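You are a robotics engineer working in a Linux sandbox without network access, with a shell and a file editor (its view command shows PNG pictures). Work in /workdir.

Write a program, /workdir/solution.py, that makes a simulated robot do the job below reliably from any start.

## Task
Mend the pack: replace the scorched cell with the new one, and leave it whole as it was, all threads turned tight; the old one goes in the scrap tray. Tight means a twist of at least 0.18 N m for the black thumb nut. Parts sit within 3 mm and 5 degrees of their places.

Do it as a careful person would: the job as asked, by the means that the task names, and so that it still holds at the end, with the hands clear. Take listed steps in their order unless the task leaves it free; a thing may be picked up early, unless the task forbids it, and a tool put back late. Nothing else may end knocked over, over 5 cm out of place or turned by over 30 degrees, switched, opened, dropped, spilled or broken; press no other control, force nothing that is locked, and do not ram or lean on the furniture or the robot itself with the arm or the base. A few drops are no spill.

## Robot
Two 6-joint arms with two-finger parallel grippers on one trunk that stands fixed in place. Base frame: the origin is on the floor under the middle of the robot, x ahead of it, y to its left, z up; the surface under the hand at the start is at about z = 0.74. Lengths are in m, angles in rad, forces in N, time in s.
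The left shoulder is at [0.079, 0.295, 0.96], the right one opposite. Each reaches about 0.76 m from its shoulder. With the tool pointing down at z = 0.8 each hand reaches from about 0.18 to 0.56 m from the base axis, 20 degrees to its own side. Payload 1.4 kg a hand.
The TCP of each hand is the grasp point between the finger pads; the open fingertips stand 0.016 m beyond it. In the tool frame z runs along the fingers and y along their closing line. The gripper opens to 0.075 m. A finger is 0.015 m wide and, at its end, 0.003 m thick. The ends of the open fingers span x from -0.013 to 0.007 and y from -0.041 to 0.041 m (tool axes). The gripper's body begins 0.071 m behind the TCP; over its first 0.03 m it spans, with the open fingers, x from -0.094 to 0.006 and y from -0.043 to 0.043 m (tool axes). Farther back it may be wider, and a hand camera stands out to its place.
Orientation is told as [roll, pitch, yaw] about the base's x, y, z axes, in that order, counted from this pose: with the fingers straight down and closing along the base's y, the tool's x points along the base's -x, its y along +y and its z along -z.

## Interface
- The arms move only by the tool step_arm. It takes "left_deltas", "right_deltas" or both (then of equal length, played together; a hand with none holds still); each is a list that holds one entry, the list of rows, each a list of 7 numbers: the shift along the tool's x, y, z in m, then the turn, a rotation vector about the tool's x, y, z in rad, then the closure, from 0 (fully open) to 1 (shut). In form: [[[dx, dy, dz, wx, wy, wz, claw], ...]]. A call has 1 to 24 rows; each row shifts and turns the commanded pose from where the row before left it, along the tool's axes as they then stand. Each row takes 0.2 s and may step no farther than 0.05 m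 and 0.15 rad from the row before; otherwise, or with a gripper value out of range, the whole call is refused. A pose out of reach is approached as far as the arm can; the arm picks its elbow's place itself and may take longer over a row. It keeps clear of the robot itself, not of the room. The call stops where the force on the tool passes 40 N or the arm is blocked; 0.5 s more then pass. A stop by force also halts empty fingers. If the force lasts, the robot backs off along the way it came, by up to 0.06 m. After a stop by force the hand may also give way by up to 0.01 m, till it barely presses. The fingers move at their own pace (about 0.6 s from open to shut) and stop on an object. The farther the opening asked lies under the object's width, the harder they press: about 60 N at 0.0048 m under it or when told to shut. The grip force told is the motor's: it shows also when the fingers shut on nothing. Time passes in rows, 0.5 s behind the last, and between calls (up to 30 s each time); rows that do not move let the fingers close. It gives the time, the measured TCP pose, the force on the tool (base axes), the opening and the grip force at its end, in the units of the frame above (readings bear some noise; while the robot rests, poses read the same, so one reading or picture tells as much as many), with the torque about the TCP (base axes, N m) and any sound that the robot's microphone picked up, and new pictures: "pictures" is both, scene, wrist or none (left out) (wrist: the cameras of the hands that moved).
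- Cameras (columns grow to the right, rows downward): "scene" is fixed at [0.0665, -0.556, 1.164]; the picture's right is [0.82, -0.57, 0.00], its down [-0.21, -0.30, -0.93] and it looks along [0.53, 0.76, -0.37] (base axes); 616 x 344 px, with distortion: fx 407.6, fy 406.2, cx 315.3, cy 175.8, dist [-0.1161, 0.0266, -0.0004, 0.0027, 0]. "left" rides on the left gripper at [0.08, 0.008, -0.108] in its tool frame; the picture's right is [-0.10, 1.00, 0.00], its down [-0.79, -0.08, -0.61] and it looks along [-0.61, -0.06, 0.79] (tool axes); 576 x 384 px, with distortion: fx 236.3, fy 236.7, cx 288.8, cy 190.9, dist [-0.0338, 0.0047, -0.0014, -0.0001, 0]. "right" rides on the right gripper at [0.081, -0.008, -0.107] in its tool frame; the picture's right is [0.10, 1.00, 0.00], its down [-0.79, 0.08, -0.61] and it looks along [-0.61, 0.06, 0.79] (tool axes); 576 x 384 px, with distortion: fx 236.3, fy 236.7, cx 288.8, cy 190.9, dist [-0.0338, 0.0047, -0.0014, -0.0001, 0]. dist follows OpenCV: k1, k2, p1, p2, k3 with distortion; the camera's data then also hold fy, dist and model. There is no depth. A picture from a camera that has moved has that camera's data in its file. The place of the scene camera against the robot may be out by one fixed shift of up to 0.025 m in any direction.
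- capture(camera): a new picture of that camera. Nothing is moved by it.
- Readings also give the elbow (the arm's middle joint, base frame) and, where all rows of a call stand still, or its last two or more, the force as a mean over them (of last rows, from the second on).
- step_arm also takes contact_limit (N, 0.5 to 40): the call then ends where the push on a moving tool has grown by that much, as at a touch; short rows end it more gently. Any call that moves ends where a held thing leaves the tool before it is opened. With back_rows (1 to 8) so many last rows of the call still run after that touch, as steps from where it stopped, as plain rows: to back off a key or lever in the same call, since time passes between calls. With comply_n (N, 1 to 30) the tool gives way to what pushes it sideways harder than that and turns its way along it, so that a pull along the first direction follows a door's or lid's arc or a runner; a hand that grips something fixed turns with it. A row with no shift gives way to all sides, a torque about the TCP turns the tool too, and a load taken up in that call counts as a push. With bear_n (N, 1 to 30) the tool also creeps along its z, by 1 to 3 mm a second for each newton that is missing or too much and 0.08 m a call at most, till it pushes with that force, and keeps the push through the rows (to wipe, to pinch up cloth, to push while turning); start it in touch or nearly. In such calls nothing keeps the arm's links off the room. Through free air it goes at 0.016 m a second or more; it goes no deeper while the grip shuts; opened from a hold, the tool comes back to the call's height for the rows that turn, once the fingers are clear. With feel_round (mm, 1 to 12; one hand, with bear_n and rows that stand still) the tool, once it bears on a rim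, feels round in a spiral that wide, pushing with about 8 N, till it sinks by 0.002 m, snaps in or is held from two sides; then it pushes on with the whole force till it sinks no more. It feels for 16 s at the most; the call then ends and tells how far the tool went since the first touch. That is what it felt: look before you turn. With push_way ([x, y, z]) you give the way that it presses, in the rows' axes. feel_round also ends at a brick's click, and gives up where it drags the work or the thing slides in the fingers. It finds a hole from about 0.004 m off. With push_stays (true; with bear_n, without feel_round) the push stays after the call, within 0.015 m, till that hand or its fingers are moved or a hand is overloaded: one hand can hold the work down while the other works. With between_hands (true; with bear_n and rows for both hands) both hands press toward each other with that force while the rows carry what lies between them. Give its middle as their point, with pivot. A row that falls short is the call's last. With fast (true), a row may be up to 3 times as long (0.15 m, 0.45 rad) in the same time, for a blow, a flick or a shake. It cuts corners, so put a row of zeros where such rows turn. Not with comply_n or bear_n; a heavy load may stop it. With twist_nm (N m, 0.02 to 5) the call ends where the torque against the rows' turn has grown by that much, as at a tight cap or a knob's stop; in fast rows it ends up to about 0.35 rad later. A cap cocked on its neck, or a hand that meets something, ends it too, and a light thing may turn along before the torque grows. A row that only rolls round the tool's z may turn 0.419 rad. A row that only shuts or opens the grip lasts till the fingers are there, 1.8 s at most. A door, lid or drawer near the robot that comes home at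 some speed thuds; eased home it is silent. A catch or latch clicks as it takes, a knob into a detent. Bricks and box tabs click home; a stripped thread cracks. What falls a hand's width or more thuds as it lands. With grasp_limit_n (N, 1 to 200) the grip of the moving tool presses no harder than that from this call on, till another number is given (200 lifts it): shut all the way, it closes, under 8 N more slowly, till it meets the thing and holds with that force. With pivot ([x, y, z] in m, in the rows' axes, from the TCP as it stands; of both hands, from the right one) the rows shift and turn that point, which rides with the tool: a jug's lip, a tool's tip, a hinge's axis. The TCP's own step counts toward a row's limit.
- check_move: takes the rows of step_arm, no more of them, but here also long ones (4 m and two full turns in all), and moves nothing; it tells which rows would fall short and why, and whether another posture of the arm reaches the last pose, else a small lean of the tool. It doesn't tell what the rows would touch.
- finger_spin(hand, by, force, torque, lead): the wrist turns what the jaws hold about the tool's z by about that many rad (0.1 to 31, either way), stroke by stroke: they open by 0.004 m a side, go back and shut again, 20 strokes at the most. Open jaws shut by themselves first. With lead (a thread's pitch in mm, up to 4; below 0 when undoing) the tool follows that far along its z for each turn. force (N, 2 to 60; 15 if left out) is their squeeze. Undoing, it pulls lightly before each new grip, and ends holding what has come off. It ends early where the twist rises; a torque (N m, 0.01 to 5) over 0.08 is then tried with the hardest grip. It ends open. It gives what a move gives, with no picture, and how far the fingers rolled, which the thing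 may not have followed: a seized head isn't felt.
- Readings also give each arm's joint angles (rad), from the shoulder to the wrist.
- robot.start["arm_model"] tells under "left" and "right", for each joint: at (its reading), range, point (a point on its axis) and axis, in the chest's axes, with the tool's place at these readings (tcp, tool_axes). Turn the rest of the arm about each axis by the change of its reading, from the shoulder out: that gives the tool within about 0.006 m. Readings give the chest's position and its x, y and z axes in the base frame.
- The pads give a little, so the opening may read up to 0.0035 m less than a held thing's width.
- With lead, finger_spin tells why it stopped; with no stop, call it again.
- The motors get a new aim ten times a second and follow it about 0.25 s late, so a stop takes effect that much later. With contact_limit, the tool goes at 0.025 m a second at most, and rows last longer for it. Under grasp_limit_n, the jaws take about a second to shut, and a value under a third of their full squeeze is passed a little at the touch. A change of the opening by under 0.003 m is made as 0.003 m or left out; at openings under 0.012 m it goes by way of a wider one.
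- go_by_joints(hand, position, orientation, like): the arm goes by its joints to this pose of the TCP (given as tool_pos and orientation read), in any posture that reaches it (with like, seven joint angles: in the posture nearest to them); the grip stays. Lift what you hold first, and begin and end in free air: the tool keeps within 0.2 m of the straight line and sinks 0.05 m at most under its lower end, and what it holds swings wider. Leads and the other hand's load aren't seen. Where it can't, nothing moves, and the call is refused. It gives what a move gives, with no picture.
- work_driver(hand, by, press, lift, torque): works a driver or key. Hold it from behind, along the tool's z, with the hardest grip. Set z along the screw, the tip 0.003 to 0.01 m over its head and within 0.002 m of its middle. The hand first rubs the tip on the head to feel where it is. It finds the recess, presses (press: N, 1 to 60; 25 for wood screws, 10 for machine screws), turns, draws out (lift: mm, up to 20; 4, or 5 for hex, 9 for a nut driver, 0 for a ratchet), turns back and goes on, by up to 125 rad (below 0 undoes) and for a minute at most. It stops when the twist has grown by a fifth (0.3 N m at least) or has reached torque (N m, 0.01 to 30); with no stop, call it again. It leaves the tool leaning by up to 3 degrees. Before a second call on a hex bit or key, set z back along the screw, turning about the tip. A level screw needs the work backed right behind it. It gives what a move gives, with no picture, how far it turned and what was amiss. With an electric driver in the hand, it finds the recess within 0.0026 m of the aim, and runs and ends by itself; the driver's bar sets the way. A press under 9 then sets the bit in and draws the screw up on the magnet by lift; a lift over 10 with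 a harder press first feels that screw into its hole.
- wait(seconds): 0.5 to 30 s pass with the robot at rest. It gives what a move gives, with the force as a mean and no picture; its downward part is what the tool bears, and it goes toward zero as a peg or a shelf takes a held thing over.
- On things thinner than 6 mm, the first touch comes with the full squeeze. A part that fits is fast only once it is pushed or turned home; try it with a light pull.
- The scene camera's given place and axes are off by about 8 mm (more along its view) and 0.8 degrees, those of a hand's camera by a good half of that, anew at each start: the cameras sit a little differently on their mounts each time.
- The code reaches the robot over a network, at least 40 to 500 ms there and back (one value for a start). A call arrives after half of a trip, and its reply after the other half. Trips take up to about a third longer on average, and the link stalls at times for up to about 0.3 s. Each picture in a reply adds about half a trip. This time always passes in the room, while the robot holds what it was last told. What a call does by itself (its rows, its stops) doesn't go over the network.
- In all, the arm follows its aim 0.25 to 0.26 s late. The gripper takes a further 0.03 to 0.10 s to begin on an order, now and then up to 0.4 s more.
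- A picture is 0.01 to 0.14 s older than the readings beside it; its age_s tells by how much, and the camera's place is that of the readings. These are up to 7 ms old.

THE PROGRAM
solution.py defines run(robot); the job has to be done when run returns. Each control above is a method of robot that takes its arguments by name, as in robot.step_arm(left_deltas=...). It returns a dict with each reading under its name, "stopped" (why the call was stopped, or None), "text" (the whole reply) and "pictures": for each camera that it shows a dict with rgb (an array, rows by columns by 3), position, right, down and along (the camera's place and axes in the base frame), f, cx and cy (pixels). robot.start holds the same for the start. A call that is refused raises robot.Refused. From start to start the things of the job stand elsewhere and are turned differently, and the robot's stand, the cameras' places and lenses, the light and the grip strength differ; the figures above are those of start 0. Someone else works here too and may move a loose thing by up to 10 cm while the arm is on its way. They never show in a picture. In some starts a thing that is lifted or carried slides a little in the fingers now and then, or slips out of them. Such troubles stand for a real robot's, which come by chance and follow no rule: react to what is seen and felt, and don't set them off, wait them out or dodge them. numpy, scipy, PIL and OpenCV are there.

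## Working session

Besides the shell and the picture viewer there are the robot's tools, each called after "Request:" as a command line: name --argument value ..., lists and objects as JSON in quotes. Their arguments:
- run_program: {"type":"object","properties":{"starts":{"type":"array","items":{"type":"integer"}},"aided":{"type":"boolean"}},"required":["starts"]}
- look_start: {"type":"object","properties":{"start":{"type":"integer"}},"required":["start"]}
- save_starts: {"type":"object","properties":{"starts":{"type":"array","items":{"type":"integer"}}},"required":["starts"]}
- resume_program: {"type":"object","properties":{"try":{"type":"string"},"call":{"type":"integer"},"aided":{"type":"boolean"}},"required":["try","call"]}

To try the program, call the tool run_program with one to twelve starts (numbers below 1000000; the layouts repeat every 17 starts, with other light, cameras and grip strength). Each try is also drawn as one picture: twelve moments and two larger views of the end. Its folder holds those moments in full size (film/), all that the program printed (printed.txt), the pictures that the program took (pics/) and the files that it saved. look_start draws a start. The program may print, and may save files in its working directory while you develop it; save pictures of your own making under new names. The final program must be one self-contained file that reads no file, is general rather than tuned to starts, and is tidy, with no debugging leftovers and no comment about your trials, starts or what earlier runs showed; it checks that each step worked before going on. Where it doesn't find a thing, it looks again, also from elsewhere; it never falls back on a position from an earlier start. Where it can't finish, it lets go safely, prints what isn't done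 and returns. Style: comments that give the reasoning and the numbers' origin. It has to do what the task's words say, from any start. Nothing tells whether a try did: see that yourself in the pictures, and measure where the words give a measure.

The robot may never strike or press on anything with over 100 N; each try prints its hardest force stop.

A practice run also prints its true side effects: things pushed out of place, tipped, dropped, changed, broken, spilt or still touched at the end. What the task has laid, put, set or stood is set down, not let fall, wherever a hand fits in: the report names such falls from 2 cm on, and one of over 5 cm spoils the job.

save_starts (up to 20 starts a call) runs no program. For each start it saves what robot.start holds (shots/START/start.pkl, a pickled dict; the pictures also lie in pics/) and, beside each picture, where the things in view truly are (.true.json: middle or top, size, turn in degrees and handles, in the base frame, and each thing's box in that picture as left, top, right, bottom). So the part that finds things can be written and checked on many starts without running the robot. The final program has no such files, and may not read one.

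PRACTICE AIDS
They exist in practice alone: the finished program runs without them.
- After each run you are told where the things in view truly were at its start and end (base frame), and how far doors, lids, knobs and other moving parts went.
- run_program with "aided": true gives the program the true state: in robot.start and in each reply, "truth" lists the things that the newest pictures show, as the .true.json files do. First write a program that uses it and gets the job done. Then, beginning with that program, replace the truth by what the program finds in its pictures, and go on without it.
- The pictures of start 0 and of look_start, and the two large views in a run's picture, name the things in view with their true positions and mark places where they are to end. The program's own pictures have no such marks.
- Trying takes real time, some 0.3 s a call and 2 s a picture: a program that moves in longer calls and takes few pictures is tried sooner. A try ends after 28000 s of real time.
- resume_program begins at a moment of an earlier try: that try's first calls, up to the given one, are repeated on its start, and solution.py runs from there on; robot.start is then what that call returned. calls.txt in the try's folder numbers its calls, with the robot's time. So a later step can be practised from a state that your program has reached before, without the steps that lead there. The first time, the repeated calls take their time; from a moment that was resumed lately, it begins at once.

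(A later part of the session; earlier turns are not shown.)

```bash
cd /workdir && cat src/f_hands.py
```

```text
# ---------------------------------------------------------------- picking and placing

# Where a part is to go: the poses that will do, a bonus for each, and the motions (in the bench frame)
# that the hand must be able to make from there.
Goals = namedtuple("Goals", "places bonus motions")
LIFT = up([0, 30 * MM])
TOUCH = 6.5  # N; on the way down, the joints' friction alone reads up to 4
REGRASP = 0.06  # the merit that one more putting down and picking up is worth


class Handler(Bench):
    """Moves parts about. A hand pose's merit is mainly the room, in rad, that it leaves the arm's joints."""

    def room(self, arm, shape, hands, relief, motions):
        """The joints' room at these hand poses and through the motions; -1 where the hand would touch something."""
        flat = hands.reshape(-1, 4, 4)
        room = np.full(len(flat), -1.0)
        fingers = np.vstack([finger_points(shape.opening), finger_points(shape.width)])
        # The hand has to point down, with its jaws about level.
        at = np.flatnonzero((flat[:, 2, 2] < -np.cos(shape.slant)) & (np.abs(flat[:, 2, 1]) < 0.3))
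        at = at[relief.gap(flat[at], BODY_POINTS, 10 * MM) > 8 * MM]
        at = at[relief.gap(flat[at], fingers, 3 * MM) > 1.5 * MM]
        room[at] = np.inf
        for motion in motions:
            room[at] = np.minimum(room[at], in_batches(lambda some: arm.solve(some)[1], motion @ flat[at], 3000))
            at = at[room[at] > 0]
        # A near miss counts like a cramped joint.
        room[at] = np.minimum(room[at], np.maximum(0.12, 10 * relief.gap(flat[at], BODY_POINTS, 20 * MM)))
        return room.reshape(hands.shape[:-2])

    def rate(self, arm, part, goals, grasps):
        """The merit of handling a part at each goal, in each of its spins, by each grasp."""
        hands = (goals.places[:, None] @ part.shape.spins)[:, :, None] @ grasps
        room = self.room(arm, part.shape, hands, self.relief(part), goals.motions)
        # At a tilt of 25 degrees a finger's wedge stands upright; from the front the camera sees the most.
        tilt, roll, facing = hands[..., 2, 0] + np.sin(25 * DEG), hands[..., 2, 1], hands[..., 0, 0]
        taste = -0.1 * np.abs(tilt) - 0.3 * np.abs(roll) - 0.03 * facing
        merit = np.minimum(room, 0.25) + taste - 0.03 * (arm is not self.arm) + np.reshape(goals.bonus, (-1, 1, 1))
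        return np.where(room > 0.06, merit, -np.inf)

    def space(self, part, places, booked=()):
        """How far the part would be, at these poses, from anything but bare mat and from the berths of `booked`."""
        free = self.bare & (self.relief(part).within(Relief.CELL) == 0)
        for other in booked:
            free[Relief.cells(apply(other.berth, other.shape.points))] = False
        free = cv2.distanceTransform(free.astype(np.uint8), cv2.DIST_L2, 5) * Relief.CELL
        return in_batches(lambda some: free[Relief.cells(apply(some, part.shape.sparse))].min(-1), places)

    def clearings(self, part, rest, yaws, count, apart):
        """The best places on the mat where the part can be put down in this rest."""
        spots = Relief.spots(10 * MM, (0.3, 0.4))
        places = pose(spots)[:, None] @ turn(yaws) @ rest
        booked = [other for other in self.things if other.seated and other.berth is not None and other is not part]
        # An open finger needs 15 mm beside the part; 35 mm also leave room for a neighbour's, and for a part to roll.
        spare = self.space(part, places, booked)
        bonus = 4 * np.minimum(spare - 35 * MM, 0) - 0.2 * (spare <= 15 * MM)
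        bonus[self.space(part, places) <= 15 * MM] = -np.inf
        # Beside and behind the pack the leaflet is in the way of hand and sight, so the mat before it comes first.
        bonus -= (0.5 * norm(spots[:, :2] - part.nook, axis=1) + 0.3 * (spots[:, 0] > -65 * MM))[:, None]
        best, chosen = bonus.max(1), []
        while len(chosen) < count and best.max() > -np.inf:
            chosen.append(best.argmax())
            best[norm(spots - spots[chosen[-1]], axis=1) < apart] = -np.inf
        fine = bonus[chosen] > -np.inf
        return Goals(places[chosen][fine], bonus[chosen][fine], LIFT)

    def berths(self, part):
        """Where a part can be stood once it is off the pack. Few places suit a long one, so all are weighed."""
        if part.shape.is_round:
            return self.clearings(part, part.shape.rests[0], np.zeros(1), 20, 30 * MM)
        return self.clearings(part, part.shape.rests[0], np.arange(-30, 31, 15) * DEG, 1000, 14 * MM)

    def detours(self, part, direct):
        """Ways to a goal by putting the part down and taking it anew, from the merits of the direct ones.

        Returns the merit of each arm's each grasp, and the places to put it down with the merit of going on.
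        """
        shape = part.shape
        yaws = np.arange(0, 360, 30) * DEG
        halts = [self.clearings(part, halt, yaws if halt[2, 2] < 0.99 else yaws[:1], 5, 80 * MM)
                 for halt in shape.halts]
        halts = Goals(np.vstack([halt.places for halt in halts]), 0, LIFT)
        settled = halts._replace(places=np.reshape([shape.laid(place, 0) for place in halts.places], (-1, 4, 4)))
        puts, picks = (np.array([self.rate(arm, part, goals, shape.grasps).max(1) for arm in self.arms])
                       for goals in (halts, settled))  # by arm, halt and grasp
        held = direct
        for _ in range(3):
            onward = np.minimum(picks, held[:, None]).max((0, 2), initial=-np.inf) - REGRASP
            held = np.maximum(direct, np.minimum(puts, onward[:, None]).max(1, initial=-np.inf))
        return held, halts, onward

    def direct(self, part, goals):
        """For each arm and grasp, the merit of the best goal."""
        merits = np.array([self.rate(arm, part, goals, part.shape.grasps) for arm in self.arms])
        return merits.max((1, 2), initial=-np.inf)

    def choose_grasp(self, part, goals):
        """The arm, and the tool's pose on the part, by which it is best brought to one of the goals."""
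        shape = part.shape
        # A lying cell may be taken askew, since the closing jaws turn it square to them.
        lying = shape.width * 2 < shape.size and abs(part.pose[2, 2]) < 0.5
        skews = np.arange(-30, 31, 10) * DEG if lying else np.zeros(1)
        places = turn(skews, Z, apply(part.pose, shape.grip * Z)) @ part.pose
        here = Goals(places, -0.5 * np.abs(skews), up([0, shape.draw if part.seated else 30 * MM]))
        picks = np.array([self.rate(arm, part, here, shape.grasps) for arm in self.arms])  # by arm, skew, spin, grasp
        picks[:, skews != 0] -= np.where(shape.unusual, np.inf, 0)
        held = self.direct(part, goals)
        if np.minimum(picks.max((1, 2)), held).max() < 0:
            held = self.detours(part, held)[0]
        # The weaker end decides, and the other breaks ties.
        held = held[:, None, None]
        merit = np.minimum(picks, held) + 0.1 * (picks + held) - 0.1 * shape.unusual
        if merit.max() == -np.inf:
            self.travel(tool_pose(part.middle, 0, 25 * DEG), roughly=True)
            self.watch(part, 3, 3)
            raise Mishap(f"no grasp brings the {part.name} to its place")
        arm, skew, spin, grasp = np.unravel_index(merit.argmax(), merit.shape)
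        return self.arms[arm], inv(part.pose) @ places[skew] @ shape.spins[spin] @ shape.grasps[grasp]

    def fetch(self, part, goals):
        """Gets the part into a hand so that it can be brought to one of the goals, and returns that one."""
        for _ in range(4):
            arm, grasp = (part.holder, None) if part.holder else self.choose_grasp(part, goals)
            if arm is not self.arm:
                self.use(arm)
            if not part.holder:
                self.pick(part, grasp)
            goal = self.best_goal(part, goals)
            if goal is not None:
                return goal
            _, halts, onward = self.detours(part, self.direct(part, goals))
            halt = self.best_goal(part, halts, onward)
            if halt is None:
                self.shed(part)
            else:
                self.set_down(part, halt)
        raise Mishap(f"the {part.name} doesn't come to lie right")

    def best_goal(self, part, goals, onward=np.inf):
        """The best of the goals for the part as it is held, or None."""
        merit, onward = self.rate(self.arm, part, goals, inv(part.pose)[None])[..., 0], np.reshape(onward, (-1, 1))
        merit = np.minimum(merit, onward) + 0.1 * merit
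        if merit.max(initial=-np.inf) == -np.inf:
            return None
        place, spin = np.unravel_index(merit.argmax(), merit.shape)
        return goals.places[place] @ part.shape.spins[spin]

    def watch(self, thing, shift, angle):
        """Looks at a thing, which has to be where it was."""
        if not self.look(thing, shift, angle):
            raise Mishap(f"the {thing.name} isn't where it was")
        for other in self.lost():
            self.spot(other)
            if other.missing:
                raise Mishap(f"the {other.name} isn't where it was")

    def pick(self, part, grasp):
        """Takes the part by this grasp, looking all the way down, and draws it clear."""
        arm, shape = self.arm, part.shape
        leeway = 1 if part.seated else 3
        self.travel(up(28 * MM) @ part.pose @ grasp)
        arm.play(arm.pause(1, shape.opening))
        self.watch(part, leeway, leeway)
        if not part.seated:
            now, flipped = (self.sight.agreement(shape, part.pose @ flip) for flip in (shape.flips[0], shape.flips[-1]))
            if flipped > now + 0.1:
                part.pose = part.pose @ shape.flips[-1]
                raise Mishap(f"the {part.name} is the other way round")
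            if self.room(arm, shape, part.pose @ grasp, self.relief(part), LIFT[:1]) < 0:
                raise Mishap(f"the {part.name} needs another grasp")
        for height, within in ((28 * MM, 2.5 * MM), (0, 1 * MM)):  # at the first, the fingertips are just above it
            arm.move(up(height) @ part.pose @ grasp)
            self.watch(part, 1.5, 1.5)
            arm.settle(up(height) @ part.pose @ grasp, [GRIP], within)
        arm.play(arm.pause(1, 0), grasp_limit_n=shape.force)
        if abs(arm.width - shape.width) > 4 * MM:
            arm.play(arm.pause(1, shape.opening))
            raise Mishap(f"the fingers missed the {part.name}")
        start, seated = arm.tool, part.seated
        self.hold(part, start)
        self.rise(start, shape.draw if seated else 15 * MM)
        self.look()
        # A part that has slid toward the fingertips may fall on the way, so it is put back and taken anew.
        origin = start @ inv(part.grasp)
        if norm(apply(part.pose @ part.grasp, GRIP) - GRIP) > 4 * MM:
            self.lower(origin, np.arange(self.height_over(origin) - 2 * MM, -10 * MM, -2 * MM))
            if self.height_over(origin) < 3 * MM:
                self.let_go(part.floor)
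                part.seated = seated
                raise Mishap(f"the {part.name} slid in the fingers")
            self.rise(arm.tool, 10 * MM)

    def hold(self, part, hand):
        """Notes that the jaws, at this pose, have shut on the part, which sets it square and midway between them."""
        place = inv(hand) @ part.pose
        middle = apply(place, apply(inv(place), GRIP) * Z)
        square = turn(np.arcsin(place[1, 2]), unit(np.cross(Y, place[:3, 2])), middle)
        part.pose = part.taken = pose(-middle * Y) @ square @ place
        part.holder, part.grasp, part.seated, self.arm.held = self.arm, inv(part.pose), False, part

    def rise(self, start, height):
        """Raises the hand straight up from this pose, in steps that keep it from dragging the pack sideways."""
        arm = self.arm
        for step in np.linspace(0, height, int(np.ceil(height / (9 * MM))) + 1)[1:]:
            arm.correct(arm.sideways(start, GRIP), 0.5)
            arm.move(up(step) @ start, 0.005)

    def height_over(self, goal):
        """How high the held part is over its goal."""
        part = self.arm.held
        return (apply(self.arm.tool @ part.pose, part.shape.middle) - apply(goal, part.shape.middle))[2]

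    def lower(self, goal, heights, limit=TOUCH):
        """Aims the held part at these heights over its goal in turn, till it is down or pushes with `limit`.

        Returns whether it went through them freely. The arm pushes with 1.5 to 6 N for each mm that it is held back.
        """
        arm, part = self.arm, self.arm.held
        hand = goal @ inv(part.pose)
        for height in heights:
            arm.correct(arm.sideways(hand, apply(part.pose, part.shape.middle)), 0.5)
            arm.move(up(height) @ hand, 0.005)
            if arm.push > limit:
                arm.move(up(height + arm.push / 4 * MM) @ hand, 0.005)
                return False
            if self.height_over(goal) < -0.7 * MM:
                return False
        return True

    def let_go(self, floor):
        """Opens the jaws and sees that the part stays put."""
        arm, part = self.arm, self.arm.held
        part.pose, part.floor, part.holder, arm.held = part.shape.laid(arm.tool @ part.pose, floor), floor, None, None
        arm.play(arm.pause(1, part.shape.opening))
        self.watch(part, 2, 2)

    def set_down(self, part, goal, into=None):
        """Stands the held part on the mat, or in the tray `into`."""
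        arm = self.arm
        self.travel(goal @ inv(part.pose))
        for height in (30 * MM, 10 * MM):
            if into:
                before = into.middle
                self.watch(into, 3, 2)
                goal = pose((into.middle - before) * [1, 1, 0]) @ goal
            else:
                self.look()
            if self.lost() or not into and self.space(part, goal) < 8 * MM:
                raise Mishap(f"the place for the {part.name} isn't free")
            if self.room(arm, part.shape, goal @ inv(part.pose), self.relief(), LIFT[:1]) < 0:
                raise Mishap(f"the {part.name} has shifted in the fingers")
            arm.move(up(height) @ goal @ inv(part.pose))
        unfelt = self.lower(goal, np.r_[6, np.arange(3, -11, -1.5)] * MM)
        if self.height_over(goal) > 7 * MM:
            raise Mishap(f"something is in the way of the {part.name}")
        if unfelt:  # a slanting hand gives way rather than pushes; left so, it would jump as the jaws open
            arm.move(up(self.height_over(goal) - 4 * MM) @ goal @ inv(part.pose), 0.005)
        self.let_go(apply(goal, part.shape.points)[:, 2].min())

    def shed(self, part):
        """The last resort for a part that sits badly in the jaws: it is let go where it or a finger meets the mat."""
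        part.pose = inv(part.grasp)
        yaws = np.arange(0, 360, 30) * DEG
        for rest in part.shape.rests:
            goal = self.best_goal(part, self.clearings(part, rest, yaws, 20, 30 * MM))
            if goal is not None:
                self.travel(goal @ part.grasp)
                self.arm.move(up(40 * MM) @ goal @ part.grasp)
                self.lower(goal, np.arange(38, -11, -2) * MM)
                return self.let_go(0)
        raise Mishap(f"there is no place to put the {part.name} down")

    def insert(self, part, goal):
        """Lowers the held part into the pack until it bears on its seat."""
        arm, shape = self.arm, part.shape

        def hand(height, offset=(0, 0, 0)):
            return pose(offset) @ up(height) @ goal @ inv(part.pose)

        # What is held hides much of the pack, so the first look is taken from a little aside.
        self.travel(hand(shape.draw, -45 * MM * X), roughly=True)
        self.look()
        self.travel(hand(0))
        self.look()
        if self.room(arm, shape, hand(0), self.relief(), up([0, shape.draw])) < 0.02:
            raise Mishap(f"the {part.name} has shifted in the fingers")
        over = shape.entry + 7 * MM
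        if shape.draw > over + 10 * MM:  # a cell first passes between its neighbours, with 4 mm to spare
            arm.move(hand(shape.draw + 3 * MM))
            arm.settle(hand(shape.draw + 3 * MM), apply(part.pose, shape.keys), 1.2 * MM, level=True)
            if not self.lower(goal, np.arange(shape.draw, over, -4 * MM)):
                raise Mishap(f"the {part.name} doesn't pass")
        # A picture tells the least along its line of sight, so the retries go that way first.
        ahead, aside = unit(hand(0)[:3, 0] * [1, 1, 0]), hand(0)[:3, 1]
        for a, b in ((0, 0), (1, 0), (-1, 0), (0, 1), (0, -1), (2, 0), (-2, 0), (0, 0)):
            offset = (a * ahead + b * aside) * 1.1 * MM
            arm.move(hand(over, offset), 0.005)
            arm.wound[:] = 0
            self.look()
            arm.move(hand(shape.entry + 1.5 * MM, offset), 0.003)
            arm.settle(hand(shape.entry + 1.5 * MM, offset), apply(part.pose, shape.keys), 0.5 * MM, level=True)
            place = pose(offset) @ goal
            # Once it is well inside, a snug fit is given a firm push, though not one that slides it in the jaws.
            freely = self.lower(place, shape.entry - np.arange(0, 10, 1.5) * MM)
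            if freely and self.height_over(goal) < shape.entry - 4 * MM:
                self.lower(place, np.arange(shape.entry - 12 * MM, 4 * MM, -3.5 * MM), 20)
                self.lower(place, np.arange(3, -12, -1.5) * MM, 20)
            self.look()
            if self.height_over(goal) < min(3 * MM, shape.entry / 2):
                return
        raise Mishap(f"the {part.name} doesn't go in")
```

```bash
cd /workdir && cat src/g_job.py
```

```text
# ---------------------------------------------------------------- the job

PITCH = 1 * MM
NUT_FREE = NUT_SEAT + 5.8 * MM  # a nut leaves its thread here, still 2.5 mm down over the stud's tip
# The tilted hand turns a nut about the upright, between the yaws `low` and `high`, and goes back with open jaws.
Strokes = namedtuple("Strokes", "arm tilt low high")


class Job(Handler):
    """The steps of the job. Each goes by the state that it finds, so that it can be taken up again at any point."""

    old_cell = None

    def plan_strokes(self, nut):
        """The arm and tilt with the longest stroke at this nut."""
        yaws, relief, plans = np.arange(-200, 201, 5) * DEG, self.relief(nut), []
        for arm in self.arms:
            for tilt in np.arange(20, 46, 5) * DEG:
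                hands = tool_pose(apply(nut.seat, NUT.grip * Z), yaws, tilt)
                fine = self.room(arm, NUT, hands, relief, up([0, 16 * MM])) > 0.08
                ends = np.flatnonzero(np.diff(np.r_[0, fine, 0])).reshape(-1, 2)
                for first, last in ends:
                    span = min(yaws[last - 1] - yaws[first], 180 * DEG)
                    middle = (yaws[last - 1] + yaws[first]) / 2
                    merit = span - 1.5 * abs(tilt - 25 * DEG) - 20 * DEG * (arm is not self.arm)
                    plans.append((merit, Strokes(arm, tilt, middle - span / 2, middle + span / 2)))
        plans = [plan for plan in plans if plan[1].high - plan[1].low > 30 * DEG]
        if not plans:
            raise Unfinished(f"neither arm can turn the {nut.name}")
        return max(plans, key=lambda plan: plan[0])[1]

    @staticmethod
    def at_nut(nut, strokes, yaw, rise=0):
        """The hand round the nut at this yaw, raised by `rise`."""
        return up(nut.floor - NUT_SEAT + rise) @ tool_pose(apply(nut.seat, NUT.grip * Z), yaw, strokes.tilt)

    def on_stud(self, nut, height):
        """Notes that the nut is on its stud. There it may be on the thread, and is never just carried off."""
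        nut.holder, nut.seated, self.arm.held = None, True, None
        nut.floor = float(np.clip(height, NUT_SEAT, NUT_FREE))
        nut.pose = up(nut.floor - NUT_SEAT) @ nut.seat

    def nut_height(self, nut):
        """Looks at a nut on its stud and returns its height as seen."""
        if not self.look(nut, 0.4, 0):
            raise Mishap(f"the {nut.name} doesn't show on its stud")
        height = nut.pose[2, 3]
        self.on_stud(nut, nut.floor)
        return height

    def reach_nut(self, nut, strokes, first, other):
        """Brings the open jaws round the nut at the yaw `first`, with looks over the whole stroke from `other`."""
        if strokes.arm is not self.arm:
            self.use(strokes.arm)
        for yaw in (other, (first + other) / 2, first):
            self.travel(self.at_nut(nut, strokes, yaw))
            self.look()
        self.arm.play(self.arm.pause(1, NUT.opening))
        self.arm.move(self.at_nut(nut, strokes, first))

    def stroke(self, nut, strokes, start, end, **options):
        """Shuts the jaws on the nut and turns it, following its thread. Returns whether a twist stopped it."""
        arm = self.arm
        arm.wound[:] = 0
        arm.settle(self.at_nut(nut, strokes, start), [GRIP], 1 * MM)
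        arm.play(arm.pause(1, 0), grasp_limit_n=NUT.force)
        if abs(arm.width - NUT.width) > 4 * MM:
            arm.play(arm.pause(1, NUT.opening))
            raise Mishap(f"the fingers missed the {nut.name}")
        yaws = np.linspace(start, end, 25)
        rises = np.clip(nut.floor + (yaws - start) / TURN * PITCH, NUT_SEAT, NUT_FREE) - nut.floor
        stopped = arm.play(arm.rows(self.at_nut(nut, strokes, yaws, rises), 0.01), **options)
        self.on_stud(nut, nut.floor + (self.yaw(start) - start) / TURN * PITCH)
        return stopped

    def yaw(self, near):
        """The hand's yaw, within half a turn of `near`."""
        jaws = self.arm.tool[:3, 1]
        return near + (np.arctan2(-jaws[0], jaws[1]) - near + np.pi) % TURN - np.pi

    def go_back(self, nut, strokes, start):
        """Opens the jaws and takes them round the nut to the start of the next stroke."""
        arm = self.arm
        yaws = np.linspace(np.clip(self.yaw((strokes.low + strokes.high) / 2), strokes.low, strokes.high), start, 25)
        arm.play(arm.pause(3, NUT.opening) + arm.rows(self.at_nut(nut, strokes, yaws)))

    def unscrew(self, nut):
        """Turns the nut off its thread, and ends holding it."""
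        strokes = self.plan_strokes(nut)
        span = strokes.high - strokes.low
        self.reach_nut(nut, strokes, strokes.low, strokes.high)
        # The last stroke straddles the thread's end, so that the nut isn't let go once it is free.
        turning = max((NUT_FREE + 0.2 * MM - nut.floor) / PITCH * TURN - span / 2, 0)
        count = int(np.ceil(turning / span))
        for index, sweep in enumerate([turning / max(count, 1)] * count + [span] * int(np.ceil(3 * TURN / span))):
            if index % 4 == 0 or index >= count - 1:
                self.nut_height(nut)
            self.stroke(nut, strokes, strokes.low, strokes.low + sweep)
            if index >= count and self.lift_off(nut):
                return
            self.go_back(nut, strokes, strokes.low)
        raise Unfinished(f"the {nut.name} doesn't come off")

    def lift_off(self, nut):
        """Raises the gripped nut a little. If the pack comes along, it is still on its thread and is put back."""
        arm, start = self.arm, self.arm.tool
        self.rise(start, 7 * MM)
        picture = arm.picture()
        self.hold(nut, start)
        # The pack's end may have risen with it, so this view is left loose and isn't learnt from.
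        doubt = nut.doubt(inv(nut.pose) @ pose(GRIP), spread((1.5, 0.5, 1.5), 1))
        fit = self.fit(picture, {nut: (nut.pose, doubt)}, unsteady=spread(1.5, 1))
        if fit.shows(1) and (inv(fit.view) @ fit.pose(1))[2, 3] > NUT_FREE + 2 * MM:
            self.rise(up(7 * MM) @ start, NUT.draw - 5 * MM)
            self.look()
            return True
        self.on_stud(nut, NUT_FREE)
        arm.move(start, 0.005)
        return False

    def start_nut(self, nut):
        """Puts the nut on its stud and turns it onto the thread before it is let go."""
        stud, tip = nut.seat[:3, 3], up(NUT_FREE - NUT_SEAT) @ nut.seat
        motions = np.vstack([up([0, NUT.draw]), turn(np.array([-45, -90]) * DEG, Z, stud)])
        goal = self.fetch(nut, Goals(tip[None], 0, motions))
        arm = self.arm
        self.insert(nut, goal)
        hands = up(-1.5 * MM) @ turn(np.arange(0, -121, -5) * DEG, Z, stud) @ goal @ inv(nut.pose)
        self.on_stud(nut, NUT_FREE - 0.3 * MM)
        hands = hands[np.logical_and.accumulate(arm.solve(hands)[1] > 0.05)]
        arm.play((arm.rows(hands, 0.008) if len(hands) else []) + arm.pause(2))
        arm.play(arm.pause(1, NUT.opening))
        self.nut_height(nut)

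    def screw_on(self, nut):
        """Runs the nut down and turns it tight."""
        if not nut.seated:
            self.start_nut(nut)
        strokes = self.plan_strokes(nut)
        span = strokes.high - strokes.low
        self.reach_nut(nut, strokes, strokes.high, strokes.low)
        for index in range(int(9 * TURN / span)):
            if index % 4 == 0:
                seen = self.nut_height(nut)
                if abs(seen - nut.floor) > 1 * MM:
                    self.on_stud(nut, seen)
            if self.stroke(nut, strokes, strokes.high, strokes.low, twist_nm=0.3) and self.is_tight(nut, strokes):
                self.arm.play(self.arm.pause(1, NUT.opening))
                if self.nut_height(nut) < NUT_SEAT + 1.2 * MM:
                    return self.on_stud(nut, NUT_SEAT)
                self.unscrew(nut)
                raise Mishap(f"the {nut.name} jammed above the cover")
            self.go_back(nut, strokes, strokes.high)
        raise Unfinished(f"the {nut.name} doesn't get tight")

    def is_tight(self, nut, strokes):
        """Turns the gripped nut on by small steps, and tells whether the twist at rest gets to 0.38 N m.

        That is the 0.18 asked for and 0.2 for the joints' friction in the reading. The jaws slip at about 0.55.
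        """
        arm = self.arm
        yaw = self.yaw((strokes.low + strokes.high) / 2)
        for yaw in np.arange(yaw - 3 * DEG, max(yaw - 30 * DEG, strokes.low - 4 * DEG), -4 * DEG):
            arm.play(arm.rows(self.at_nut(nut, strokes, yaw)) + arm.pause(3))
            if arm.twist > 0.38:
                return True
        return False

    def book_berths(self):
        """Keeps the long parts' best places free for them: those within reach of a hand that reaches the pack."""
        for part in (self.strip, self.cover):
            goals, grasps = self.berths(part), part.shape.grasps
            merits = [np.where(arm.solve(part.seat @ grasps)[1] > 0.1, self.rate(arm, part, goals, grasps), -np.inf)
                      for arm in self.arms]
            if len(goals.places):
                part.berth = goals.places[np.max(merits, axis=(0, 2, 3)).argmax()]

    def take_off(self, part):
        """Takes a part off the pack and stands it upright on the mat."""
        if part.shape is NUT and part.seated:
            self.unscrew(part)
        if part.holder or part.seated or part.floor > 1 * MM or part.pose[2, 2] < 0.9:
            self.set_down(part, self.fetch(part, self.berths(part)))

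    def find_scorched(self):
        """Tells the scorched cell from the others by its colours."""
        for lookout in ((-60, 0, 150, 0, 25), (-60, 40, 150, -30, 25), (-70, -40, 170, 20, 15)):
            sight = self.visit(lookout)
            odds = np.array([sight.agreement(SCORCHED_CELL, cell.pose) - sight.agreement(GOOD_CELL, cell.pose)
                             for cell in self.cells])
            if (odds > 0).sum() == 1:
                cell = self.old_cell = self.cells[odds.argmax()]
                cell.name, cell.shape, self.new_cell.seat = "scorched cell", SCORCHED_CELL, cell.seat
                return
        raise Mishap("no one cell looks scorched")

    def in_tray(self, cell):
        return not cell.holder and (np.abs(apply(inv(self.tray.pose), cell.middle)) < np.array([45, 65, 45]) * MM).all()

    def scrap(self):
        """Stands the scorched cell in the scrap tray."""
        cell = self.old_cell
        if not self.in_tray(cell):
            spots = np.array([(x, y, 4) for x in (-20, 0, 20) for y in (-40, -20, 0, 20, 40)]) * MM
            places = pose(apply(self.tray.shape.laid(self.tray.pose, 0), spots))
            self.set_down(cell, self.fetch(cell, Goals(places, -norm(spots, axis=1), up([0, 45 * MM]))), into=self.tray)
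        if not self.in_tray(cell):
            raise Mishap("the scorched cell isn't in the tray")
        self.things.remove(cell)

    def is_home(self, part):
        """Whether the part lies in its seat: within 3 mm of it, the play that it has there, and fully down."""
        points = np.vstack([part.shape.keys, part.shape.middle])
        off = apply(part.pose, points) - apply(part.seat, points)
        return norm(off[:, :2], axis=1).max() < 3 * MM and np.abs(off[:, 2]).max() < 1.5 * MM

    def put_back(self, part):
        """Brings a cell, the strip or the cover into its seat."""
        if part.holder or not self.is_home(part):
            self.insert(part, self.fetch(part, Goals(part.seat[None], 0, up([0, part.shape.draw]))))
            self.let_go(part.seat[2, 3])
        if not self.is_home(part):
            raise Mishap(f"the {part.name} isn't down in its seat")
        part.pose, part.seated = part.shape.laid(part.pose, part.seat[2, 3]), True

    def recover(self, thing):
        """Finds a missing thing. Nothing can lie this near its seat but in it, or for a nut on its stud."""
        self.find(thing)
        off = None if thing.seat is None else thing.middle - apply(thing.seat, thing.shape.middle)
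        thing.seated = off is not None and norm(off[:2]) < 8 * MM and abs(off[2]) < 7.5 * MM and thing.pose[2, 2] > 0.9
        if thing.seated and thing.shape is NUT:
            self.on_stud(thing, thing.pose[2, 3])
        elif thing.seated:
            thing.pose, thing.floor = thing.seat, thing.seat[2, 3]

    def steps(self):
        """The job in its order: what is to be done, the method that does it, and the part for that."""
        return [("look over the bench", self.survey), ("find room for the parts", self.book_berths),
                *((f"take off the {part.name}", self.take_off, part) for part in (*self.nuts, self.cover, self.strip)),
                ("find the scorched cell", self.find_scorched), ("put the scorched cell in the tray", self.scrap),
                *((f"put in the {part.name}", self.put_back, part) for part in (self.new_cell, self.strip, self.cover)),
                *((f"screw on the {nut.name}", self.screw_on, nut) for nut in self.nuts[::-1]),
                ("make sure that the first nut is still tight", self.screw_on, self.nuts[1])]

    def persist(self, what, step, *parts):
        """Does a step of the job, taking it up again after a mishap, once all things are found again."""
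        for _ in range(8):
            try:
                for thing in self.lost() if self.sight else []:
                    self.recover(thing)
                return step(*parts)
            except (Mishap, np.linalg.LinAlgError) as mishap:  # a fit that breaks down calls for a new picture too
                print(f"While trying to {what}: {mishap}.")
                if not self.arm.held:
                    self.arm.play(self.arm.pause(1, max(self.arm.width, NUT.opening)))
        raise Unfinished("it went wrong eight times")

    def retire(self):
        """Puts down what is still held, and takes the hands away."""
        if self.arm.held:
            self.shed(self.arm.held)
        for arm in sorted(self.arms, key=lambda arm: arm is not self.arm):
            self.route(arm, arm.home)


def run(robot):
    job = Job(robot)
    steps = job.steps()
    try:
        while steps:
            job.persist(*steps[0])
            del steps[0]
        print("The pack is mended.")
    except Unfinished as reason:
        print(f"Stopped, as {reason}. Not done: {'; '.join(step[0] for step in steps)}.")
    for _ in range(3):
        try:
            return job.retire()
        except Mishap as mishap:
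            print(f"While taking the hands away: {mishap}.")
```

```bash
cd /workdir && cat src/a_head.py src/b_model.py
```

```text
"""Mends the five-cell pack: nuts, cover and contact strip off, the scorched cell into the scrap tray,
the new cell in, and everything back on with the nuts turned tight.

The motors' readings are off by several degrees, while the parts have a millimetre of play. So every move is
steered by the hand cameras: models of the parts are laid on the edges in their pictures, which tells where
the things are, how a part sits in the fingers, and how each arm's readings err.
"""
from collections import namedtuple

import cv2
import numpy as np
from numpy.linalg import inv, norm
from scipy.linalg import block_diag
from scipy.ndimage import gaussian_filter1d, maximum_filter
from scipy.spatial import ConvexHull
from scipy.spatial.transform import Rotation

MM = 1e-3
DEG = np.pi / 180
TURN = 2 * np.pi


class Mishap(Exception):
    """Something went otherwise than planned, and the step has to be taken up anew."""


class Unfinished(Exception):
    """A step that could not be made to work."""


# ---------------------------------------------------------------- poses
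# A pose is a 4 x 4 matrix. These functions also take whole arrays of them.

X, Y, Z = np.eye(3)


def pose(position=(0, 0, 0), rotvec=(0, 0, 0)):
    position, rotvec = np.broadcast_arrays(np.asarray(position, float), np.asarray(rotvec, float))
    out = np.zeros(position.shape[:-1] + (4, 4))
    out[..., :3, :3] = Rotation.from_rotvec(rotvec.reshape(-1, 3).copy()).as_matrix().reshape(position.shape + (3,))
    out[..., :3, 3], out[..., 3, 3] = position, 1
    return out


def up(height):
    return pose(np.multiply.outer(height, Z))


def turn(angle, axis=Z, centre=(0, 0, 0)):
    return pose(centre) @ pose(rotvec=np.multiply.outer(angle, axis)) @ pose(np.negative(centre))


def apply(frame, points):
    points = np.asarray(points, float)
    shift = frame[..., None, :3, 3] if points.ndim > 1 else frame[..., :3, 3]
    return points @ np.swapaxes(frame[..., :3, :3], -1, -2) + shift


def log(frame):
    """Shift and rotation vector of a pose: the inverse of exp()."""
    shift = frame[..., :3, 3]
    rotvec = Rotation.from_matrix(frame[..., :3, :3].reshape(-1, 3, 3)).as_rotvec()
    return np.concatenate([shift, rotvec.reshape(shift.shape)], axis=-1)


def exp(twist):
    return pose(twist[..., :3], twist[..., 3:])


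def adjoint(frame):
    """Carries a small motion told in a frame's own axes to the axes around it."""
    out = np.zeros(frame.shape[:-2] + (6, 6))
    out[..., :3, :3] = out[..., 3:, 3:] = frame[..., :3, :3]
    out[..., :3, 3:] = np.cross(frame[..., :3, 3:], frame[..., :3, :3], axis=-2)
    return out


def unit(vector):
    return np.asarray(vector, float) / np.maximum(norm(vector, axis=-1, keepdims=True), 1e-12)


def in_batches(work, poses, size=500):
    """Applies a function to an array of poses piece by piece, which keeps the memory that it needs small."""
    flat = poses.reshape(-1, 4, 4)
    results = [work(some) for some in np.array_split(flat, len(flat) // size + 1)]
    return np.concatenate(results).reshape(poses.shape[:-2])


def spread(shift, angle):
    """Covariance of a pose from its standard deviations in mm and degrees (one number, or one for each axis)."""
    return np.diag(np.r_[np.ones(3) * shift * MM, np.ones(3) * angle * DEG] ** 2)


DOWN = np.diag([-1.0, 1.0, -1.0, 1.0])  # the tool with its fingers straight down and its camera toward -x
GRIP = np.array([1, 0, 10]) * MM  # parts are taken near the fingertips, which end 8 mm below this point of the tool


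def tool_pose(point, yaw, tilt):
    """The tool with its grip at `point` and its jaws level, the wrist leaning toward the camera by `tilt`."""
    return pose(point) @ turn(yaw) @ turn(np.negative(tilt), Y) @ DOWN @ pose(-GRIP)


# ---------------------------------------------------------------- shapes
# Sizes are in mm, measured in pictures of the parts; colours are as they look beside the bench's mat.
# The bench frame has its origin on the mat under the pack's middle, y along the pack to the robot's left,
# x away from the pack's labelled front, and z up.

BLUE, BLACK, STEEL, GREY, WHITE = (75, 112, 148), (45, 47, 47), (150, 148, 146), (195, 195, 192), (215, 210, 200)
YELLOW, GREEN, RED, BROWN = (215, 190, 30), (42, 118, 78), (135, 32, 33), (50, 33, 22)
BRASS, COPPER, ORANGE, TIN = (130, 100, 45), (135, 82, 50), (165, 85, 44), (145, 140, 132)
UNKNOWN = (-1, -1, -1)
STUDS, SOCKETS = (87, -87), (-60, -30, 0, 30, 60)  # along y
CELL_SEAT, STRIP_SEAT, COVER_SEAT, NUT_SEAT = 12 * MM, 77 * MM, 71 * MM, 96 * MM  # heights of their undersides
OPEN = 75 * MM


class Solid:
    """A convex solid, from its corners in mm. Only a traced one is looked for; the others just hide things."""

    def __init__(self, corners, colour, traced=True):
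        hull = ConvexHull(np.array(corners, float))
        planes, face = np.unique(hull.equations.round(6), axis=0, return_inverse=True)
        pairs = [(a, k, b) for a, row in enumerate(hull.neighbors) for k, b in enumerate(row) if face[a] < face[b]]
        self.corners = hull.points[hull.vertices] * MM
        self.planes = planes * [1, 1, 1, MM]
        self.edges = np.array([hull.points[np.delete(hull.simplices[a], k)] for a, k, _ in pairs]) * MM
        self.sides = np.array([(face[a], face[b]) for a, _, b in pairs])
        self.triangles, self.normals = hull.points[hull.simplices] * MM, hull.equations[:, :3]
        self.colour, self.traced = colour, traced

    def moved(self, frame):
        return Solid(apply(frame, self.corners) / MM, self.colour, self.traced)

    def entry(self, starts, ways):
        """How far along each ray it is met: 0 from inside, and infinity where the ray misses."""
        height, slope = starts @ self.planes[:, :3].T + self.planes[:, 3], ways @ self.planes[:, :3].T
        reach = -height / np.where(slope == 0, 1e-12, slope)
        enter = np.where(slope < 0, reach, 0).max(-1, initial=0)
        return np.where(enter < np.where(slope >= 0, reach, np.inf).min(-1), enter, np.inf)

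    def surface(self, spacing):
        """Rows of point, normal and colour, all over the solid."""
        rows = []
        for corners, normal in zip(self.triangles, self.normals):
            count = int(norm(corners - np.roll(corners, 1, axis=0), axis=1).max() / spacing) + 1
            a, b = np.tril_indices(count + 1)
            points = np.c_[count - a, b, a - b] @ corners / count
            rows.append(np.c_[points, np.tile(np.r_[normal, self.colour], (len(points), 1))])
        return np.vstack(rows)


def box(xs, ys, zs, colour, traced=True):
    return Solid([(x, y, z) for x in xs for y in ys for z in zs], colour, traced)


def circle(radius, count=32):
    return radius * np.array([(np.cos(a), np.sin(a)) for a in np.arange(count) * TURN / count])


def prism(outline, zs, colour, traced=True):
    return Solid([(x, y, z) for x, y in outline for z in zs], colour, traced)


def rod(radius, zs, colour, y=0, traced=True):
    return prism(circle(radius) + (0, y), zs, colour, traced)


def walls(outer, inner, zs, colour):
    """A ring of walls between two outlines."""
    return [prism([outer[k - 1], outer[k], inner[k - 1], inner[k]], zs, colour) for k in range(len(outer))]


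def octagon(x, y, corner):
    half = [(x, y - corner), (x - corner, y), (corner - x, y), (-x, y - corner)]
    return half + [(-a, -b) for a, b in half]


def thin_out(points, spacing):
    """Indices of the first of these points in each cube of this size."""
    return np.unique(np.floor(points / spacing), axis=0, return_index=True)[1]


def cloud(solids, spacing):
    """The solids' corners, and points on their faces about this far apart."""
    faces = np.vstack([solid.surface(spacing)[:, :3] for solid in solids])
    return np.vstack([solid.corners for solid in solids] + [faces[thin_out(faces, spacing)]])


class Shape:
    """A rigid body made of solids.

    rests: the angles from upright, in degrees, at which it stays put. A round one is the same all round its z.
    """

    def __init__(self, solids, rests=(0,), is_round=False):
        self.solids, self.is_round, self.leans = solids, is_round, np.array(rests) * DEG
        self.points = cloud(solids, 2.5 * MM)
        corners = np.vstack([solid.corners for solid in solids])
        corners = corners[ConvexHull(corners).vertices]
        self.corners = corners[thin_out(corners, 7 * MM)]
        low, high = self.points.min(0), self.points.max(0)
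        self.middle, self.size = (low + high) / 2, (high - low).max()
        self.rests = [self.laid(turn(lean, X) @ pose(-self.middle), 0) for lean in self.leans]
        # Marks are points of the surface that look out into the open. By their colours the body is known in a picture.
        marks = np.vstack([solid.surface(self.size / 50) for solid in solids])
        marks = marks[np.random.default_rng(0).permutation(len(marks))]
        for solid in solids:
            starts, ways = marks[:, :3] + 0.05 * MM * marks[:, 3:6], marks[:, 3:6]
            marks = marks[solid.entry(starts, ways) == np.inf]
        self.marks = marks[np.sort(thin_out(marks[:, :3], self.size / 40))]
        self.colours = np.unique(self.marks[:, 6:], axis=0)
        self.spins = turn(np.arange(0, 360 if is_round else 1, 15) * DEG)
        # Its outline hardly tells these apart.
        self.flips = turn(np.array([0, np.pi] if is_round else [0]), X, self.middle)

    def laid(self, place, floor):
        """The nearest pose in which it is at rest on a floor of this height."""
        lean = np.arccos(np.clip(place[2, 2], -1, 1))
        rest = self.leans[np.abs(self.leans - lean).argmin()]
        place = turn(rest - lean, unit(np.cross(Z, place[:3, 2])), apply(place, self.middle)) @ place
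        return up(floor - apply(place, self.points)[:, 2].min()) @ place


class Part(Shape):
    """A shape that is handled, by jaws that close along its x.

    grips: the heights at which they take it, the usual one first; width: how wide it is there.
    force: their squeeze in N, as gentle as the part's handling allows.
    entry: how far over its seat it first meets the pack; draw: how far it has to be raised to be clear of it.
    halts: the angles from upright at which it may be let go on the mat, to settle in the nearest rest.
    slant: how far the hand may lean from the vertical before the fingers hide it from the camera.
    """

    def __init__(self, solids, grips, width, force, entry, draw, halts=(0,), slant=47, is_round=False):
        super().__init__(solids, (0, 90, 180) if is_round else (0,), is_round)
        self.grip, self.width, self.force = grips[0] * MM, width * MM, force
        self.entry, self.draw = entry * MM, draw * MM
        leaning = turn(np.array(halts) * DEG, X) @ pose(-self.middle)
        self.halts = up(-apply(leaning, self.points)[..., 2].min(1)) @ leaning
        self.opening, self.slant = min(self.width + 20 * MM, OPEN), slant * DEG
        self.sparse = cloud(solids, 12 * MM)
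        self.keys = np.outer([0] if is_round else STUDS, Y) * MM  # the points that have to meet socket or studs
        # A short part fits between the fingers any way up. Over a long one, camera or palm would touch it.
        yaws, tilts = ([90], np.arange(-180, 180, 5)) if is_round else ([-90, 90], np.arange(10, 41, 5))
        self.grasps = np.vstack([tool_pose(grip * MM * Z, yaw * DEG, tilts * DEG) for grip in grips for yaw in yaws])
        self.unusual = np.abs(apply(self.grasps, GRIP)[:, 2] - self.grip) > 1 * MM


def finger(side, colour, margin=0.0):
    """One finger in the tool frame with the jaws shut, from its sections: z, far edge, outer and inner face."""
    sections = ((16, -5.3, 2.8, -0.2), (-11, -29, 7.6, 0.5), (-30, -51, 15.5, 3),
                (-49, -84, 23.2, 1), (-62, -92, 23.2, 1))
    return [Solid([(x, side * y, z + margin) for z, far, outer, inner in pair
                   for x, y in ((7 + margin, inner - margin), (7 + margin, outer + margin),
                                (far, inner - margin), (far, inner + 2 + margin))], colour)
            for pair in zip(sections, sections[1:])]


def cell(sleeve, band, ring):
    """A cell, plus end up. Its sleeve is in two pieces so that the rim of its socket is traced too."""
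    solids = [rod(13, (0, 29.2), sleeve), rod(13, (29.2, 63.3), sleeve), band,
              rod(11, (63.3, 64), ring), rod(5.4, (64, 65), STEEL)]
    return Part(solids, grips=(50, 30), width=26, force=30, entry=29.2, draw=68, halts=(0, 90), slant=63, is_round=True)


FINGERS = {side: finger(side, (52, 52, 52)) for side in (-1, 1)}
FINGER_MASKS = {side: finger(side, UNKNOWN, 0.8) for side in (-1, 1)}
PALM = [box((-94, 12), (-62, 62), (-100, -61), UNKNOWN)]
CAMERA_AND_WRIST = [box((66, 94), (-22, 22), (-122, -94), UNKNOWN), box((0, 66), (-12, 12), (-128, -105), UNKNOWN),
                    box((-90, 3), (-45, 45), (-200, -100), UNKNOWN)]
FINGER_POINTS = {side: cloud(FINGERS[side], 9 * MM) for side in (-1, 1)}
BODY_POINTS = cloud(PALM + CAMERA_AND_WRIST, 18 * MM)
HAND_CORNERS = np.vstack([solid.corners for solid in PALM + CAMERA_AND_WRIST]
                         + [GRIP + (0, y * MM, 0) for y in (-41, 41)])

MAT = [box((-2000, 2000), (-2000, 2000), (-10, 0), BLUE, False)]
FIXTURE = Shape([box((-47, 47), (-127.2, 127.2), (0, 7.6), STEEL), box((-45.2, -34), (-35, 35), (7.6, 8.3), YELLOW)]
                + [box((a * x0, a * x1), (b * y0, b * 106), (7.6, 19), BLACK)
                   for x0, x1, y0 in ((22.5, 30, 85), (9, 22.5, 98.5)) for a in (-1, 1) for b in (-1, 1)])
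BASE = Shape([box((-22, 22), (-98, 98), (7.6, 41.2), BLACK), box((-22.1, -22), (20, 70), (29.2, 38.8), GREY),
              box((-22.1, -22), (-63.3, -27), (29.8, 38.4), (150, 50, 55), False)]
             + [rod(6, (41.2, 77), BLACK, y) for y in STUDS] + [rod(3, (77, 104), (118, 120, 116), y) for y in STUDS])
GOOD_CELL = cell(GREEN, rod(13.1, (55.8, 58.6), (160, 180, 170), traced=False), (172, 52, 46))
SCORCHED_CELL = cell(BROWN, rod(13.1, (43, 56), (28, 22, 20), traced=False), (42, 38, 35))
STRIP = Part([box((-10.9, 10.9), (-95.2, 95.2), (0, 1.4), COPPER),
              Solid([(a * x, b * y, z) for a in (-1, 1) for b in (-1, 1)
                     for x, y, z in ((8.2, 15.8, 1.4), (8.2, 15.8, 12.3), (6.3, 13.8, 14.3))], ORANGE)]
             + [rod(radius, (1.4, top), colour, y) for y in (-60, -30, 30, 60)
                for radius, top, colour in ((5, 1.5, TIN), (3, 1.6, COPPER))],
             grips=(13.5,), width=17, force=20, entry=27.5, draw=32)
COVER = Part([box((-23.9, 23.9), (-102, 102), (0, 25), GREY),
              prism(((-12.3, -45.2), (-12.3, -19.2), (12.6, -32.2)), (25, 25.1), BLACK, False),
              prism(((-10, -42), (-10, -22.4), (8.8, -32.2)), (25, 25.2), YELLOW)],
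             grips=(13,), width=48, force=25, entry=27.5, draw=37)
NUT = Part([rod(8, (0, 5.2), BRASS, traced=False), rod(14.1, (5.2, 15.9), BLACK), rod(3.2, (15.9, 15.95), (5, 5, 5))],
           grips=(13.5, 4.5), width=28, force=40, entry=2.5, draw=10, halts=(0, 20, 105), is_round=True)
TRAY = Shape([prism(octagon(54.5, 74.5, 5), (0, 4), RED), box((-54.6, -54.5), (-46, 46), (8, 28), STEEL, False)]
             + walls(octagon(54.5, 74.5, 5), octagon(52, 72, 4), (4, 35), RED))
HOLDER = Shape([box((-34, 34), (-34, 34), (0, 6), (72, 80, 82))]
               + walls(circle(17, 12), circle(14, 12), (6, 24), BLACK))
LEAFLET = Shape([Solid([(x + back, y, z) for x, z in ((0, 0), (152, 264)) for y in (-213, 213) for back in (0, 3)],
                       WHITE)])
```

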